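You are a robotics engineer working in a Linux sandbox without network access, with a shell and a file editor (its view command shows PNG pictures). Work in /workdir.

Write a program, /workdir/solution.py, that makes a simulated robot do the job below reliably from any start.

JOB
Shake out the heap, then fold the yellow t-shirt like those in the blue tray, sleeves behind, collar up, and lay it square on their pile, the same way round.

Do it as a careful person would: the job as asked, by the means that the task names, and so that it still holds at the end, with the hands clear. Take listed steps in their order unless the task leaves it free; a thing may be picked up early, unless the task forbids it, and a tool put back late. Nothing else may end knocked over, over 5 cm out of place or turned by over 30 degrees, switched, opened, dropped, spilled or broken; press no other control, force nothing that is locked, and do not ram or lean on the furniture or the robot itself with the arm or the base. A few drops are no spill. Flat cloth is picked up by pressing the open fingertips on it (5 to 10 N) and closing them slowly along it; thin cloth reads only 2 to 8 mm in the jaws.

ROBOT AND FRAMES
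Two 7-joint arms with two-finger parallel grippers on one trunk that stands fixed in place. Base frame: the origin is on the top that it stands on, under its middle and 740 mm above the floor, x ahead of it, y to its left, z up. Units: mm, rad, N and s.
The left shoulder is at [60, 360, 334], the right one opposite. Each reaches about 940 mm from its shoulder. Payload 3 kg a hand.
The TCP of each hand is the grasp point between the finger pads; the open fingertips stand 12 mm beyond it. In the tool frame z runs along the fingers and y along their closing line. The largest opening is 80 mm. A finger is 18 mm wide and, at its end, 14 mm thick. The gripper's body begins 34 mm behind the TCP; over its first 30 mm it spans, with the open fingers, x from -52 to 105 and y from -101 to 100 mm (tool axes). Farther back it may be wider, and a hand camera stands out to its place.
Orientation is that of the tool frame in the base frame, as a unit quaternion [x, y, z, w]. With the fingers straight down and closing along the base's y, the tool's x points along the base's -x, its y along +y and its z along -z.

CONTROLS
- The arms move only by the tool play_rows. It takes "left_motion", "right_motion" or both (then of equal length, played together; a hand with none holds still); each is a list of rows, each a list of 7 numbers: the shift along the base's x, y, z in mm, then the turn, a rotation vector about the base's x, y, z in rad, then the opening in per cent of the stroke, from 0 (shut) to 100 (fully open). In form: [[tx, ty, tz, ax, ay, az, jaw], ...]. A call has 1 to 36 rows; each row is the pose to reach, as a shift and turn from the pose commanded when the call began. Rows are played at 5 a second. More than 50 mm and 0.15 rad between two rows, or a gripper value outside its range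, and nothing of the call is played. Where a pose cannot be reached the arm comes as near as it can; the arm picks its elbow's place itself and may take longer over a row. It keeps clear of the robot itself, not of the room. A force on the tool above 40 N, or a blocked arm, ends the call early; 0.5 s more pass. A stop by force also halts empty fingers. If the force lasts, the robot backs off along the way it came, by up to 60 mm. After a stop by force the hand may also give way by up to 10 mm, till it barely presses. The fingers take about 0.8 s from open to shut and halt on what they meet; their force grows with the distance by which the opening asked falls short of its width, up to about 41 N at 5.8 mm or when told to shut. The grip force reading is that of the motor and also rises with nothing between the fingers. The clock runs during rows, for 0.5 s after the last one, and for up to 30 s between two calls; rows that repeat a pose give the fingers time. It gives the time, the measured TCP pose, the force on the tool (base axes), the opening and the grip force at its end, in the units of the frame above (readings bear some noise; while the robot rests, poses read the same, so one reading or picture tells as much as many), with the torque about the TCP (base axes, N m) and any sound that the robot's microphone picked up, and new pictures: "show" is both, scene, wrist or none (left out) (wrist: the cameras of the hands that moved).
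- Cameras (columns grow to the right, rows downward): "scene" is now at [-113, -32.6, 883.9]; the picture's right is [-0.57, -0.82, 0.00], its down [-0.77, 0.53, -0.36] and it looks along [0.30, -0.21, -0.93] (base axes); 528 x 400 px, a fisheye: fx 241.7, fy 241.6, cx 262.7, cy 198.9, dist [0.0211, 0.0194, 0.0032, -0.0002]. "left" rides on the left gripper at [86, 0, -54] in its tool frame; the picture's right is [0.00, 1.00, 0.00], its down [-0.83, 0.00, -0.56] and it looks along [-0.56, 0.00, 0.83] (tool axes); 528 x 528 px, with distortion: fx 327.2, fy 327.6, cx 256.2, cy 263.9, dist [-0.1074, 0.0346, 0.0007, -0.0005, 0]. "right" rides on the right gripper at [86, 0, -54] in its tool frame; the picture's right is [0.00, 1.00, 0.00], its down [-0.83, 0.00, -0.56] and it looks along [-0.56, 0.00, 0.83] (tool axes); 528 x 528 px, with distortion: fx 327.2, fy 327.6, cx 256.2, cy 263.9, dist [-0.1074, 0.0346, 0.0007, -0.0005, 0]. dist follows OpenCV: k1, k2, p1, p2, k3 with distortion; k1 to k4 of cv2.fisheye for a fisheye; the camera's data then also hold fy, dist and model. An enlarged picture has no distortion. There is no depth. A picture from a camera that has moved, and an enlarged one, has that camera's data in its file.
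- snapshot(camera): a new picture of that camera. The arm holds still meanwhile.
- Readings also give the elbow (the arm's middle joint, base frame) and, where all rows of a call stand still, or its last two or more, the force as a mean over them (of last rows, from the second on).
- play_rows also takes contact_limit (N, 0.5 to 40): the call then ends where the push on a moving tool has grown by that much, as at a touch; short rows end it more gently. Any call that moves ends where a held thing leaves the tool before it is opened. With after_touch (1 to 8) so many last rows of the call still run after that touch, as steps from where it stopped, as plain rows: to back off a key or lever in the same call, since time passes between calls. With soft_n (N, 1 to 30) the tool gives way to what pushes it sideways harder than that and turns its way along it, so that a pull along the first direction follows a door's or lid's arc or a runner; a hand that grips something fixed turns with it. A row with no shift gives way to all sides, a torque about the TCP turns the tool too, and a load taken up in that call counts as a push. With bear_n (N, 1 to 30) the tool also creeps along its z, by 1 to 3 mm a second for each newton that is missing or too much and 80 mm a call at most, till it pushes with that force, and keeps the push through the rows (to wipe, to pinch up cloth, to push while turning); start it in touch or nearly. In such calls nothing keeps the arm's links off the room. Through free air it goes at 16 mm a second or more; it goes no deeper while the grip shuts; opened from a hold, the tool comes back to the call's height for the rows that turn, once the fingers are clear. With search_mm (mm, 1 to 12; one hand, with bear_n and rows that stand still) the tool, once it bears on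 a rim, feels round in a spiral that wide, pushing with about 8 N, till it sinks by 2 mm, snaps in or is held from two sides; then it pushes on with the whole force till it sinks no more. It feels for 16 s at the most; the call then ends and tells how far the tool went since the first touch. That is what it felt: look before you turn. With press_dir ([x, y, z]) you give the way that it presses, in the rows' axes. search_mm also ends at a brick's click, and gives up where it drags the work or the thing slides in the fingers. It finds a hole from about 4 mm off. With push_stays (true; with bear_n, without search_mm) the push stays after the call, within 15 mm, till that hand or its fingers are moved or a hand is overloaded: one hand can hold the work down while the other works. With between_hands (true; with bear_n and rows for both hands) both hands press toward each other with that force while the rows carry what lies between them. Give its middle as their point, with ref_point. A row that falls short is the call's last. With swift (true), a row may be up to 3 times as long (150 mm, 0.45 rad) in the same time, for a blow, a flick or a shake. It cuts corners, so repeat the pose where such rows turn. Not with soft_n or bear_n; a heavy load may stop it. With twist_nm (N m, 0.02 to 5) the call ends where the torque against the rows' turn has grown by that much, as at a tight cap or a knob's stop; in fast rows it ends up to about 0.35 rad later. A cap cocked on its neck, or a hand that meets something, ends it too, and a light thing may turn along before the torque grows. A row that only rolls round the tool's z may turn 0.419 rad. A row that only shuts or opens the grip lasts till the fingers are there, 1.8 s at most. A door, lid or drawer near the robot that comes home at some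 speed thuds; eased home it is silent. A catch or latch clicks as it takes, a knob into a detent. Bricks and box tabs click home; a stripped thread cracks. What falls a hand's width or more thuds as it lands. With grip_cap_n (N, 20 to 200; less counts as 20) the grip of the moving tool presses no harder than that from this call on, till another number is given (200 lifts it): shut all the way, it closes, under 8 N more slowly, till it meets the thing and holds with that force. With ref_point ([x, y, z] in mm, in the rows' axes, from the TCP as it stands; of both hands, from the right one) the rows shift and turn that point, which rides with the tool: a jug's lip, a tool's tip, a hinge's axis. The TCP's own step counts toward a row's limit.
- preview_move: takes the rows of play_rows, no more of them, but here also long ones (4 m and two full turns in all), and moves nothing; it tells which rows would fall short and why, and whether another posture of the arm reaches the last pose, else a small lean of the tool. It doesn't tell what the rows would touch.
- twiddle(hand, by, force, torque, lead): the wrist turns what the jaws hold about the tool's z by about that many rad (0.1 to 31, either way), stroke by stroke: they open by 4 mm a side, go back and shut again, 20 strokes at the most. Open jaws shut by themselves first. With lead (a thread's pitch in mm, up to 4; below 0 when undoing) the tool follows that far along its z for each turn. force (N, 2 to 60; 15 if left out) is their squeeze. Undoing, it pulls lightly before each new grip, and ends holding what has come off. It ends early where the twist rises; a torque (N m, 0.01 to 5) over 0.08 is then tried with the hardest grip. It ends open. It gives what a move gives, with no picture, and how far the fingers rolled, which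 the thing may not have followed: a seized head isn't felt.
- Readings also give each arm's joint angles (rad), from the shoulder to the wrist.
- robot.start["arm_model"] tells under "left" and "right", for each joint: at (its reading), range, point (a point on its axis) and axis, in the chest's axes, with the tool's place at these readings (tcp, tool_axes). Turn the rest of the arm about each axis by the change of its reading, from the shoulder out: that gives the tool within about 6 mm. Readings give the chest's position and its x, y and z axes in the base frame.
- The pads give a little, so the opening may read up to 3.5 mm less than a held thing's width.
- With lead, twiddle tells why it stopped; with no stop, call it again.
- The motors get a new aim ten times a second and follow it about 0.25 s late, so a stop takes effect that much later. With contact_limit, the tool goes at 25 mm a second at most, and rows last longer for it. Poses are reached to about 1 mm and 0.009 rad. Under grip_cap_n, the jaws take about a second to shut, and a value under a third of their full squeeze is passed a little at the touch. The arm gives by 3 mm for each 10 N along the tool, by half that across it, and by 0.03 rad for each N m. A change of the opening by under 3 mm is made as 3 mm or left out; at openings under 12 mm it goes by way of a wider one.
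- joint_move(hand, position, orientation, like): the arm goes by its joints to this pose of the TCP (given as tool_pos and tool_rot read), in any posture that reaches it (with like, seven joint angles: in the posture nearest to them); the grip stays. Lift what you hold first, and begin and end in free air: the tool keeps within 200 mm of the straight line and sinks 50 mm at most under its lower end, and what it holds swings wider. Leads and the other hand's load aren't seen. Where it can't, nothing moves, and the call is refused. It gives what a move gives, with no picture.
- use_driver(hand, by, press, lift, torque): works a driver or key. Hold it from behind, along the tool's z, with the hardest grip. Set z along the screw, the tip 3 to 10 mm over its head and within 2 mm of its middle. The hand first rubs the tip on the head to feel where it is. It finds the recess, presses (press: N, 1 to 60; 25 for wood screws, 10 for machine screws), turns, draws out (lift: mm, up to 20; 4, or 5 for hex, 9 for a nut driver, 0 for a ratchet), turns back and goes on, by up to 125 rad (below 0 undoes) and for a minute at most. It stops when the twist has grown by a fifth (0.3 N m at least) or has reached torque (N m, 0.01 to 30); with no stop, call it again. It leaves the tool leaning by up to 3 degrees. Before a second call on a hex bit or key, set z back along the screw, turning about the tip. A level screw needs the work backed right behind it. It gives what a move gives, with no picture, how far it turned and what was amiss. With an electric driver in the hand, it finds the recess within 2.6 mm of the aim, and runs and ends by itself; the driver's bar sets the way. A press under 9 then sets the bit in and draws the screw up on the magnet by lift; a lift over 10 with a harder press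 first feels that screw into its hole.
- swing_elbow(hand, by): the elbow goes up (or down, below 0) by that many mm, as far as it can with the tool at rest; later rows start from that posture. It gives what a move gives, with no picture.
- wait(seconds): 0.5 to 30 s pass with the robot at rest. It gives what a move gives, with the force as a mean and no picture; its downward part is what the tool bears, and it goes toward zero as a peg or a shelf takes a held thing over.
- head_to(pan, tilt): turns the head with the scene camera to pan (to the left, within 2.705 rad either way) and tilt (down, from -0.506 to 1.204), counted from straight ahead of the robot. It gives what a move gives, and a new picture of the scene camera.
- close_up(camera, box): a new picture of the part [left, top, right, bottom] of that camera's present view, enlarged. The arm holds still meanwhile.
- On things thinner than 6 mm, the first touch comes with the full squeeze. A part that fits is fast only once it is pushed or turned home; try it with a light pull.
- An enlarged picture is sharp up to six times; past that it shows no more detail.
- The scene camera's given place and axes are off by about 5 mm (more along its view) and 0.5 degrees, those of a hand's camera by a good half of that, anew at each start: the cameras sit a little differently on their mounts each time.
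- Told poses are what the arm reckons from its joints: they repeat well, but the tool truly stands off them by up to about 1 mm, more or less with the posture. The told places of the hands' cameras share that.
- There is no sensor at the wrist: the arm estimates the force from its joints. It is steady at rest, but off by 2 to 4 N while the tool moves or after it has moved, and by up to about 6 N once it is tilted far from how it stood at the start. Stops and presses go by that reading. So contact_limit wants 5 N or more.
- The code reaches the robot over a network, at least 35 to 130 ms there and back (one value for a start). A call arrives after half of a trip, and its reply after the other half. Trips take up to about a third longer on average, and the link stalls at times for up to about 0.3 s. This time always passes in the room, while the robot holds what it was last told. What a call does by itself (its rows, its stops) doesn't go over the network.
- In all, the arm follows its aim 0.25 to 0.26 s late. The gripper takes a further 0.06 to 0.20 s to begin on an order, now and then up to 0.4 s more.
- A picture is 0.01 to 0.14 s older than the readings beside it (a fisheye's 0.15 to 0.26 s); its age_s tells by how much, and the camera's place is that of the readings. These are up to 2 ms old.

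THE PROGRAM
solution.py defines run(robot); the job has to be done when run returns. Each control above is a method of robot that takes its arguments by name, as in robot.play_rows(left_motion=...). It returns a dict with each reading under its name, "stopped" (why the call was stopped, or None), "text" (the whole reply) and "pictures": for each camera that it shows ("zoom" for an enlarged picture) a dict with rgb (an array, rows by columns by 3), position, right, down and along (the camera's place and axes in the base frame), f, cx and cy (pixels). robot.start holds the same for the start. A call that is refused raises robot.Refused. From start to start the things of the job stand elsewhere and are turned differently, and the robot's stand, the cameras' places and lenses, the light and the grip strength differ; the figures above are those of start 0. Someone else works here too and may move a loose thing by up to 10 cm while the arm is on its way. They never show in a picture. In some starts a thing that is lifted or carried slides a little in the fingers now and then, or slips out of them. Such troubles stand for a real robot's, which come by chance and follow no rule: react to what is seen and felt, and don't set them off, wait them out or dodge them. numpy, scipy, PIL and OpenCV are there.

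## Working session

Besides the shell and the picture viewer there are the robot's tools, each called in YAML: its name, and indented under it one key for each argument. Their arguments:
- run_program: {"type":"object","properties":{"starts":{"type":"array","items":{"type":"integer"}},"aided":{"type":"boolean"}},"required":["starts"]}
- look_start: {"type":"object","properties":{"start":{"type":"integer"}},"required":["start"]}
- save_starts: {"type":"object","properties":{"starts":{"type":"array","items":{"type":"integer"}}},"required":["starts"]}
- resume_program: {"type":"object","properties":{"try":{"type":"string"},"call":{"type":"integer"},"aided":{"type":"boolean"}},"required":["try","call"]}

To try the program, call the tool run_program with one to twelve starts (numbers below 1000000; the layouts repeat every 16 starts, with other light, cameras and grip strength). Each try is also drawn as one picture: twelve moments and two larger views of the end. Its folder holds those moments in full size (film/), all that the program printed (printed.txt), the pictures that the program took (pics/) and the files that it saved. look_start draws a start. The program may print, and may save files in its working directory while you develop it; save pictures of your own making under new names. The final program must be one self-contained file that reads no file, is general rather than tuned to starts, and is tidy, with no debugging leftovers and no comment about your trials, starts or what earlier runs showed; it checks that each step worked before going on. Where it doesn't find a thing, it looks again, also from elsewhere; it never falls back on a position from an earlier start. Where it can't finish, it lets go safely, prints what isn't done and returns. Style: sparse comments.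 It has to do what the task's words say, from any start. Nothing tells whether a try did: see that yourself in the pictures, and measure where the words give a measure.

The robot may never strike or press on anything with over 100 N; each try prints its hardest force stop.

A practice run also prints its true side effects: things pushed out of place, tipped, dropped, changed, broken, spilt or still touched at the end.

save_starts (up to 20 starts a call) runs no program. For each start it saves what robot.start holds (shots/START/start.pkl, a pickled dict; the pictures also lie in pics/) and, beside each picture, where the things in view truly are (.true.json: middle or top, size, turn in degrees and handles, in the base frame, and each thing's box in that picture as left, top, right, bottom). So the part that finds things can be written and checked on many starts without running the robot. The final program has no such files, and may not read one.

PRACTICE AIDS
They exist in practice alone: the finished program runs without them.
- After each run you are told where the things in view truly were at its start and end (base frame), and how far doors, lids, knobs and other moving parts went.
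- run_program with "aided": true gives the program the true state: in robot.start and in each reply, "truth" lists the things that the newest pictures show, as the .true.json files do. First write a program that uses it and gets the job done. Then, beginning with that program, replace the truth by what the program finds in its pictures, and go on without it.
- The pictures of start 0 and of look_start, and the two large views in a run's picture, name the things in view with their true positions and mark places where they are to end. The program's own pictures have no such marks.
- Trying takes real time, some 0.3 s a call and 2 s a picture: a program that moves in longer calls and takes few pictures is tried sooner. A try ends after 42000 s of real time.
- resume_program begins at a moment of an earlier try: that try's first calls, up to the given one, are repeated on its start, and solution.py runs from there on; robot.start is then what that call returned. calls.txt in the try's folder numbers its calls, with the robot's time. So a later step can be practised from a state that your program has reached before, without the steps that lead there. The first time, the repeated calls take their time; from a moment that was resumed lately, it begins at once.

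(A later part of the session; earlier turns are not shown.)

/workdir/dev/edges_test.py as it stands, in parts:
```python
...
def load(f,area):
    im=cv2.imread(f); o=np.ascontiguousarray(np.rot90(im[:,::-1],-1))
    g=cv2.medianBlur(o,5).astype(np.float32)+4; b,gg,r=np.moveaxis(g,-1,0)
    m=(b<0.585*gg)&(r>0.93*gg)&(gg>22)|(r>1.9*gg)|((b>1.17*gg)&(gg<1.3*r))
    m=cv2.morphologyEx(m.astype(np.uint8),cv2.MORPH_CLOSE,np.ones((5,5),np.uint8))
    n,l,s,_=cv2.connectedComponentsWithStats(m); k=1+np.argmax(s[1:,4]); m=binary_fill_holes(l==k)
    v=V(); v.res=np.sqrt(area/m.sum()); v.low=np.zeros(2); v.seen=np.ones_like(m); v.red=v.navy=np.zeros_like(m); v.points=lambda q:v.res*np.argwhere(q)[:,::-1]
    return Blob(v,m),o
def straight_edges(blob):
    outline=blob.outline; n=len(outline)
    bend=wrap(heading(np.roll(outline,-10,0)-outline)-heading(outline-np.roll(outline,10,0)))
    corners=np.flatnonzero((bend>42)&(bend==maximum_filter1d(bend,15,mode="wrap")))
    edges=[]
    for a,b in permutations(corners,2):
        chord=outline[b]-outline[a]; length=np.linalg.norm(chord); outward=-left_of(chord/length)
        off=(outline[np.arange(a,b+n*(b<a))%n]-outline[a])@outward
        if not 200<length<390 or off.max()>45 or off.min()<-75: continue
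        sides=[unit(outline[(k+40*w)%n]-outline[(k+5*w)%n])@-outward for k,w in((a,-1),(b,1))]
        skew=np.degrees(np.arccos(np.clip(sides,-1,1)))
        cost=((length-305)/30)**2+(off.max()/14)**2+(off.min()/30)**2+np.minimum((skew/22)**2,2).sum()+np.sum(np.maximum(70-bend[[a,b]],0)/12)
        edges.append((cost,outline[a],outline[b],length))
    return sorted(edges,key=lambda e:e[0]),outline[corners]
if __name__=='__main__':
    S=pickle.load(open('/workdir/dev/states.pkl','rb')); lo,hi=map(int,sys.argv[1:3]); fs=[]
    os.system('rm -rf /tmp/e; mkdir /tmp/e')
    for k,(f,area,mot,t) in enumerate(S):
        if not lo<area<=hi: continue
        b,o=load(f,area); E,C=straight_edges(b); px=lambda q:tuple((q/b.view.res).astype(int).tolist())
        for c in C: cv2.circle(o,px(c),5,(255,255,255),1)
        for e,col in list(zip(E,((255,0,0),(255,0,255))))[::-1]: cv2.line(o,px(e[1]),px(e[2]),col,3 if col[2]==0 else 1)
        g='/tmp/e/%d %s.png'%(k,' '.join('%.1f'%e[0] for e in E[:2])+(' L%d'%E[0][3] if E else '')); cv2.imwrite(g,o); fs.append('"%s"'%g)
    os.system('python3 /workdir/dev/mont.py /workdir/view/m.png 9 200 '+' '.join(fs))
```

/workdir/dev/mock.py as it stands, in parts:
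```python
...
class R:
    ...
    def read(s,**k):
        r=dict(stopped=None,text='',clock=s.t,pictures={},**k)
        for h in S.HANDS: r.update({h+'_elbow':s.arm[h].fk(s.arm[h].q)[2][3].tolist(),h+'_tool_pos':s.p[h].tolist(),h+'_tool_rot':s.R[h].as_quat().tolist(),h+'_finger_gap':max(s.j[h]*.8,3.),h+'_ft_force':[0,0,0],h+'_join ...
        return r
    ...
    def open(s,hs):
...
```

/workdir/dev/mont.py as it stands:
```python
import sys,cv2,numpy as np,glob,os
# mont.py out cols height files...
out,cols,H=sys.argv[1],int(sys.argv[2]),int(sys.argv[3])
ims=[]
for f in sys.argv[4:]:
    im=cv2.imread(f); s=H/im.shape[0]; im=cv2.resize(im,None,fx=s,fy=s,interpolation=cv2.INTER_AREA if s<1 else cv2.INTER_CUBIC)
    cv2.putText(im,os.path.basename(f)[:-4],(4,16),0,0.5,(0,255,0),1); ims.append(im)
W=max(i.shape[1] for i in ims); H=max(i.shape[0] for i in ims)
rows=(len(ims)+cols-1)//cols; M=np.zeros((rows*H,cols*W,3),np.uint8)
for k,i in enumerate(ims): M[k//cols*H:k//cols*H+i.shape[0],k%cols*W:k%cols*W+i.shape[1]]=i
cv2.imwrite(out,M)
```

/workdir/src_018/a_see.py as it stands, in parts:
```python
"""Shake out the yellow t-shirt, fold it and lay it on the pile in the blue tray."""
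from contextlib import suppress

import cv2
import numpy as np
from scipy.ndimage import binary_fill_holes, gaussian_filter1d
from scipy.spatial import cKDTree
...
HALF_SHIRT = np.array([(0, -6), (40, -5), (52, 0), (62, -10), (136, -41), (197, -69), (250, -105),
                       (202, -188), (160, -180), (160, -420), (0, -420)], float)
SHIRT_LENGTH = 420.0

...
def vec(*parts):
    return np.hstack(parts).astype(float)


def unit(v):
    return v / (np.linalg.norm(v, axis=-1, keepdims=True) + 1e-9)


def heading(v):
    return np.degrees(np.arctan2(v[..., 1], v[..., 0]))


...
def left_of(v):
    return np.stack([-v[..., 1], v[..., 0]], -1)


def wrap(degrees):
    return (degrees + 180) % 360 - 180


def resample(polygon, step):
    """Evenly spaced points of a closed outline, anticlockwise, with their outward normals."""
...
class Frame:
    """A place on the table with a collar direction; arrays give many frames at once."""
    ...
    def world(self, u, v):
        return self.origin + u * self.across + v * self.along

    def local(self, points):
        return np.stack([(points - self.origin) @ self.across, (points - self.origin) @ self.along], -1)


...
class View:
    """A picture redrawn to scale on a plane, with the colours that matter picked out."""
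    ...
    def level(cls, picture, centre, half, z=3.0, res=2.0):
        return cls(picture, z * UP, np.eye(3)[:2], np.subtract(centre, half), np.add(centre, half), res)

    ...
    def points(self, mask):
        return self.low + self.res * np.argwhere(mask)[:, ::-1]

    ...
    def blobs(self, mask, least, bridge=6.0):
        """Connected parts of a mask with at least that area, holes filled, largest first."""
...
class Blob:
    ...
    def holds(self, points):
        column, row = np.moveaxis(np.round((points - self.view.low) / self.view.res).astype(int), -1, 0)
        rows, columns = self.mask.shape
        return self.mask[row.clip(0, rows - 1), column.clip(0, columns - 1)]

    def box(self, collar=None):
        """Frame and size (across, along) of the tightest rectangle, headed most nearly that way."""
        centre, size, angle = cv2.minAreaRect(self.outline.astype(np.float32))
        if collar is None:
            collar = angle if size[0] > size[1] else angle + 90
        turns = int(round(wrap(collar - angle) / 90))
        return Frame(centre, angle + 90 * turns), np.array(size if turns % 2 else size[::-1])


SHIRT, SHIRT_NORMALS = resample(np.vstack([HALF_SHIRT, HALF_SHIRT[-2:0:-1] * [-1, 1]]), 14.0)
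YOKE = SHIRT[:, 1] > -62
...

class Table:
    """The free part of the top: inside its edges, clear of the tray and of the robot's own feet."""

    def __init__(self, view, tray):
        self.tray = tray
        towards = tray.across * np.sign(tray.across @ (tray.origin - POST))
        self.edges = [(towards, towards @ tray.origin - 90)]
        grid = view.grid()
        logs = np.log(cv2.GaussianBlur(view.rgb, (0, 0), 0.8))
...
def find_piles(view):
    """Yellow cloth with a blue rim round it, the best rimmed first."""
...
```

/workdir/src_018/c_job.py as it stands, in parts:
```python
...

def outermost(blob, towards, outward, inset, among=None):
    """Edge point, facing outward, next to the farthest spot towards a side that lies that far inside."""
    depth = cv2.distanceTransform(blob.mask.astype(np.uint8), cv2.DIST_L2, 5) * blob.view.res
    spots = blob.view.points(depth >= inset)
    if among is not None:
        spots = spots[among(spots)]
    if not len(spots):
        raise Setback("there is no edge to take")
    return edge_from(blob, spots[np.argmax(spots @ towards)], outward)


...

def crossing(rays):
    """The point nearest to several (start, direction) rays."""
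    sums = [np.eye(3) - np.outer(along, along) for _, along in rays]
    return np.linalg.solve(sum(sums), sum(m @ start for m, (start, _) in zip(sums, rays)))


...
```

View /workdir/view/m.png

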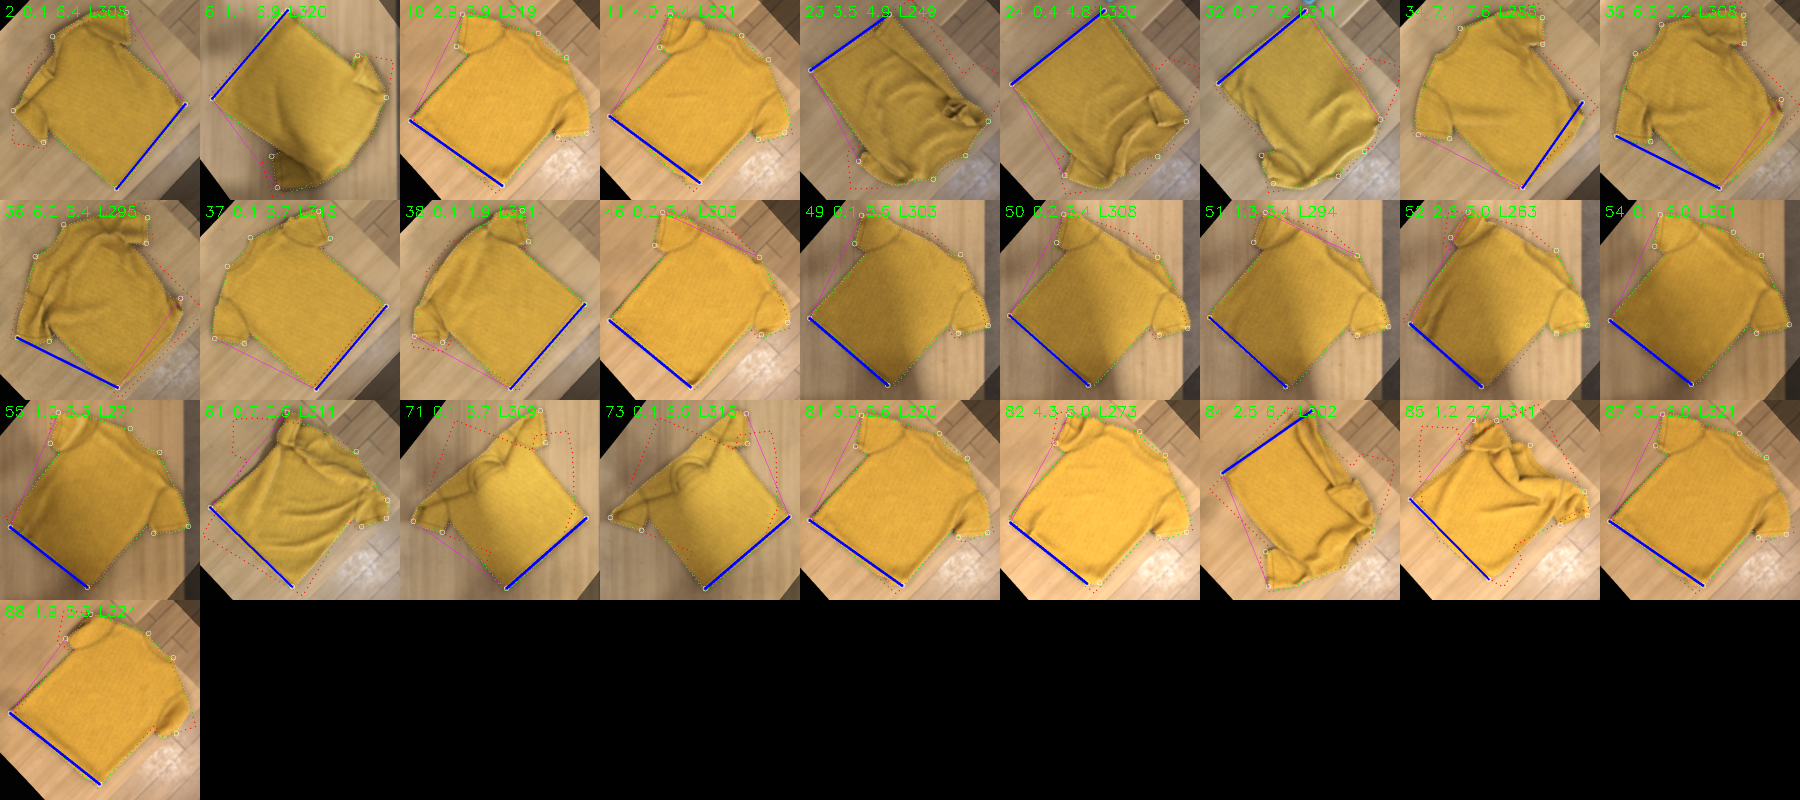

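```bash
cd /workdir; cat > dev/t6.py <<'E'
import sys; sys.argv=['x']; 
exec(open('/workdir/dev/edges_test.py').read().split("if __name__")[0])
S=pickle.load(open('/workdir/dev/states.pkl','rb'))
for k in (2,6,10,37,38,46,49,54,81,88):
    b,o=load(*S[k][:2]); E,C=straight_edges(b); _,a,c,L=E[0]
    f=Frame((a+c)/2,heading(c-a)+90); q=f.local(b.outline)
    w=[int(np.ptp(q[np.abs(q[:,1]-v)<5,0])) for v in (30,100,170,215)]
    mid=np.mean([q[np.abs(q[:,1]-200)<8,0].min(),q[np.abs(q[:,1]-200)<8,0].max()])
    top=[int(q[np.abs(q[:,0]-mid-u)<4,1].max()) for u in (-140,-95,-55,0,55,95,140)]
    print(k,S[k][0][14:],int(L),'w',w,'mid',int(mid),'top',top,'hem',int(q[np.abs(q[:,0])<100,1].min()),'u',int(q[:,0].min()-mid),int(q[:,0].max()-mid))
E
python3 dev/t6.py
```

```text
2 008_start1/d25_state.png 308 w [313, 318, 318, 319] mid -9 top [388, 405, 412, 383, 385, 381, 371] hem -8 u -242 197
6 008_start10/d26_state.png 320 w [326, 318, 310, 307] mid 4 top [380, 391, 400, 394, 391, 379, 364] hem -9 u -233 198
10 008_start12/d18_state.png 319 w [324, 323, 321, 365] mid -36 top [354, 380, 400, 396, 405, 392, 377] hem -15 u -234 247
37 010_start1/d33_state.png 318 w [327, 326, 324, 323] mid 0 top [395, 416, 435, 422, 432, 411, 390] hem -5 u -245 239
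38 010_start1/d39_state.png 321 w [329, 325, 318, 314] mid -2 top [370, 383, 387, 384, 385, 377, 362] hem -4 u -241 233
46 010_start12/d38_state.png 303 w [320, 321, 321, 322] mid -9 top [387, 405, 416, 394, 386, 381, 375] hem -2 u -243 241
49 010_start13/d17_state.png 303 w [317, 319, 320, 321] mid -7 top [396, 414, 430, 404, 397, 387, 374] hem 0 u -255 239
54 010_start14/d35_state.png 301 w [317, 317, 318, 321] mid -11 top [383, 406, 420, 412, 418, 404, 387] hem -3 u -257 239
81 011_start12/d01_state.png 320 w [323, 324, 321, 364] mid -36 top [352, 379, 398, 395, 402, 390, 375] hem -15 u -234 248
88 013_start12/d06_state.png 324 w [332, 330, 329, 360] mid -23 top [374, 400, 404, 413, 408, 397, 385] hem -11 u -221 195
```

```bash
cd /workdir; cat > dev/t7.py <<'E'
import json,glob,pickle,sys,numpy as np,cv2
exec(open('/workdir/src/a_see.py').read())
ims=[]
for L in range(16):
    s=pickle.load(open(f'/workdir/shots/{L}/start.pkl','rb'))
    T=[t for t in json.load(open(f'/workdir/shots/{L}/pics/000_scene.true.json'))['things'] if t['name'].startswith('folded')]
    T=max(T,key=lambda t:t['centre'][2]); F=Frame(T['centre'][:2],T['yaw']+90)
    for cam in ('left','right'):
        p=s['pictures'][cam]; v=View.level(dict(p,last_row=350),F.origin,(170,170),z=46,res=1)
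        P=find_piles(View.level(dict(p,last_row=350),F.origin,(250,250),z=46,res=2))
        if not P or not P[0].shows_motif: continue
        b=P[0]; w=b.view
        r,g,bl=np.moveaxis(w.rgb,-1,0)
        hull=cv2.fillConvexPoly(np.zeros(b.mask.shape,np.uint8),cv2.convexHull(np.argwhere(b.mask&w.navy)[:,::-1].astype(np.int32)),1)>0
        pale=hull&(bl>0.72*g)&(g>0.85*np.median(g[b.mask]))
        q=F.local(w.points(pale)); m=F.local(b.motif)
        print(L,cam,b.whole,'n',len(q),'port',q.mean(0).round(1) if len(q) else None,'motif',m.mean(0).round(1),m[:,1].min().round(),m[:,1].max().round(),'dist',int(np.linalg.norm(p['position']-vec(F.origin,46))))
E
python3 dev/t7.py; python3 dev/mont.py view/m.png 3 528 runs/017_start12/pics/122_left.png runs/018_start12/pics/$(ls runs/018_start12/pics | grep right.png | tail -1) shots/0/pics/000_left.png
```

```text
0 left False n 72 port [ -4.9 -24.5] motif [  3. -46.] -91.0 7.0 dist 460
0 right False n 67 port [ -4.5 -36.5] motif [ -3.4 -74.5] -114.0 -19.0 dist 429
1 right True n 71 port [  1.3 -29.8] motif [  3.2 -66.6] -103.0 4.0 dist 405
2 right False n 0 port None motif [ -3.9 -83.4] -102.0 -54.0 dist 655
3 right False n 68 port [ -2.2 -32.8] motif [ -1.8 -64.2] -106.0 3.0 dist 336
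4 right True n 70 port [ -2.6 -32. ] motif [ -1.5 -64.1] -106.0 6.0 dist 318Traceback (most recent call last):
  File "/workdir/dev/t7.py", line 7, in <module>
    T=max(T,key=lambda t:t['centre'][2]); F=Frame(T['centre'][:2],T['yaw']+90)
ValueError: max() iterable argument is empty
```

View /workdir/view/m.png

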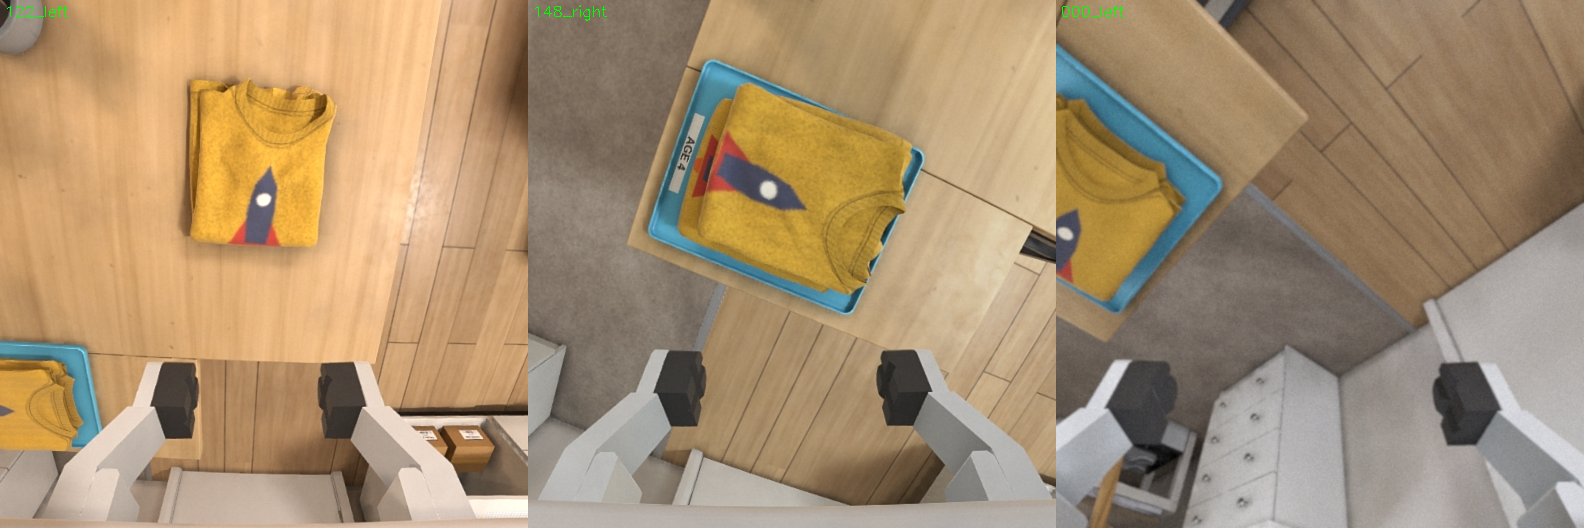

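```bash
cd /workdir; python3 - <<'E'
s=open('src/a_see.py').read()
s=s.replace("from contextlib import suppress\n","from contextlib import suppress\nfrom itertools import permutations\n")
s=s.replace("import binary_fill_holes, gaussian_filter1d","import binary_fill_holes, gaussian_filter1d, maximum_filter1d")
s=s.replace("(202, -188), (160, -180), (160, -420), (0, -420)], float)\nSHIRT_LENGTH = 420.0","(202, -188), (161, -180), (161, -426), (0, -426)], float)\nSHIRT_LENGTH = 426.0")
a=s.index("SHIRT, SHIRT_NORMALS = "); b=s.index("class Table:")
s=s[:a]+'''def straight_edges(blob):
    """Pairs of corners with a fairly straight border between them, as (unlikeness to the hem, corner, corner)."""
    outline, n = blob.outline, len(blob.outline)
    bend = wrap(heading(np.roll(outline, -10, 0) - outline) - heading(outline - np.roll(outline, 10, 0)))
    corners = np.flatnonzero((bend > 42) & (bend == maximum_filter1d(bend, 15, mode="wrap")))
    edges = []
    for a, b in permutations(corners, 2):
        chord = outline[b] - outline[a]
        length, inward = np.linalg.norm(chord), left_of(unit(chord))
        off = (outline[a] - outline[np.arange(a, b + n * (b < a)) % n]) @ inward
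        if 200 < length < 390 and off.max() < 45 and off.min() > -75:
            sides = [unit(outline[(k + 40 * way) % n] - outline[(k + 5 * way) % n]) @ inward for k, way in ((a, -1), (b, 1))]
            skew = np.degrees(np.arccos(np.clip(sides, -1, 1)))
            cost = ((length - 308) / 30)**2 + (off.max() / 14)**2 + (off.min() / 30)**2
            cost += np.sum(np.minimum((skew / 22)**2, 2) + np.maximum(70 - bend[[a, b]], 0) / 12)
            edges.append((cost, outline[a], outline[b]))
    return sorted(edges, key=lambda edge: edge[0])


SHIRT, SHIRT_NORMALS = resample(np.vstack([HALF_SHIRT, HALF_SHIRT[-2:0:-1] * [-1, 1]]), 14.0)
# How much it matters for the folding that the cloth reaches each point of the outline.
SHIRT_WEIGHTS = np.select([np.abs(SHIRT[:, 0]) < 100, np.abs(SHIRT[:, 0]) > 166, SHIRT[:, 1] > -200, SHIRT[:, 1] < -385],
                          [np.where(SHIRT[:, 1] > -200, 1.0, 0.7), 0.0, 0.45, 0.4], 0.8)


class ShirtFit:
    """The flat shirt's outline, slid from the best of some guessed frames onto the borders of a blob."""

    def __init__(self, blob, guesses):
        self.blob = blob
        outline, tree = blob.outline, cKDTree(blob.outline)
        origin, angle = np.array([g.origin for g in guesses]), np.array([g.angle for g in guesses])
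        for sigma in (24, 18, 14, 12, 10, 9, 8, 8):
            frames = Frame(origin[:, None], angle[:, None])
            points = frames.world(SHIRT[:, :1], SHIRT[:, 1:])
            facing = frames.world(SHIRT_NORMALS[:, :1], SHIRT_NORMALS[:, 1:]) - frames.origin
            distance, nearest = tree.query(points)
            normal = blob.normals[nearest]
            weight = np.exp(-0.5 * (distance / sigma)**2) * (np.sum(facing * normal, -1) > 0.6) * (0.25 + SHIRT_WEIGHTS)
            lever = np.sum(left_of(points - frames.origin) * normal, -1) / 200
            rows = np.concatenate([normal, lever[..., None]], -1)
            miss = np.sum((outline[nearest] - points) * normal, -1)
            system = np.einsum("sp,spi,spj->sij", weight, rows, rows) + 0.3 * np.eye(3)
            step = np.linalg.solve(system, np.einsum("sp,spi->si", weight * miss, rows)[..., None])[..., 0]
            origin, angle = origin + step[:, :2], angle + np.degrees(step[:, 2] / 200)
        best = np.argmax(weight.sum(1))
        self.frame = Frame(origin[best], angle[best])
        self.outline = self.frame.local(outline)
        self.match = weight[best].sum() / np.sum(0.25 + SHIRT_WEIGHTS)
        self.shortfalls = distance[best] * ~blob.holds(points[best]) * SHIRT_WEIGHTS
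        self.sleeves = min(np.max(side * self.outline[:, 0]) for side in (1, -1))

    def edge_near(self, u, v):
        return self.blob.outline[np.argmin(np.linalg.norm(self.outline - [u, v], axis=1))]


'''+s[b:]
s=s.replace('''    def box(self, collar=None):''','''    def porthole(self):
        """The middle of the pale spot in the motif, or of all the motif where there is none."""
        _, g, b = np.moveaxis(self.view.rgb, -1, 0)
        dark = self.view.blobs(self.mask & self.view.navy, 150, bridge=14)
        if dark:
            pale = dark[0].mask & (b > 0.72 * g) & (g > 0.85 * np.median(g[self.mask]))
            if pale.any():
                return np.median(self.view.points(pale), 0)
        return self.motif.mean(0)

    def spot_near(self, point, inset):
        """The spot nearest to a point that lies that far inside."""
        depth = cv2.distanceTransform(self.mask.astype(np.uint8), cv2.DIST_L2, 5) * self.view.res
        spots = self.view.points(depth >= min(inset, depth.max()))
        return spots[np.argmin(np.linalg.norm(spots - point, axis=1))]

    def edge_from(self, spot, outward):
        line = spot + np.arange(0.0, 300)[:, None] * outward
        return line[np.argmin(self.holds(line))]

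    def box(self, collar=None):''')
open('src/a_see.py','w').write(s)
E
python3 - <<'E'
import re
s=open('/workdir/src/c_job.py').read()
a=s.index("def outermost("); b=s.index("def crossing(")
s=s[:a]+s[b:]
open('/workdir/src/c_job.py','w').write(s)
E
grep -n "def \|^class" src/c_job.py
```

```text
8:def choose_place(table, outline, held, pairs, ways):
19:    def world(point):
38:def share_out(*steps):
44:def crossing(rays):
50:def ray_to(picture, point):
55:class Job:
56:    def __init__(self, robot):
64:    def waiting(self, hand):
67:    def look_down(self, centre, height, hands=HANDS, back=60.0):
82:    def overview(self, attempt=0):
89:    def survey(self):
101:    def measure_pile(self, centre):
120:    def loose_cloths(self, view):
124:    def spot_shirt(self, scene):
128:    def see_shirt(self, height=620.0, z=3.0):
144:    def pinch(self, edges, outward, yaws, width=36, over=3, tilt=4, thickness=4):
160:    def press_and_shut(self, edges, outward, yaws, width, over, tilt, thickness, idle):
183:    def check_grip(self, *hands):
188:    def release(self, hands, opening, sweep=(0.0, 0.0)):
195:    def free_yaws(self, hand, place, yaws):
207:    def take_up(self, blob, attempt):
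232:    def hang_up(self, holder, first=()):
240:    def sight_tip(self, catcher, near):
255:    def catch_tip(self, holder):
277:    def hand_over(self, holder, length):
286:    def shake_out(self, blob, attempt):
306:    def hold_out(self, half, first):
312:    def shake(self, along):
319:    def lay(self, frame, leftward, half, depth, trail=0):
327:        def waypoint(hand, behind, z, trail):
340:    def lift_edge(self, fit, points, outward):
354:    def spread(self, half, held_at, way):
359:        def spot(u, v):
372:    def lay_by_shoulders(self, fit):
384:    def lay_by_hem(self, fit):
393:    def turn_over(self, points, outward, creases, heights, sweep, slides=(0,), **grip):
423:    def fold_side(self, fit, side, crease, height):
432:    def fold_sides(self, fit):
444:    def fold_across(self, frame):
461:    def stack(self, angle):
483:        def waypoint(spot, z, yaw):
514:    def let_go(self):
533:    def advance(self, misses):
553:def run(robot):
```

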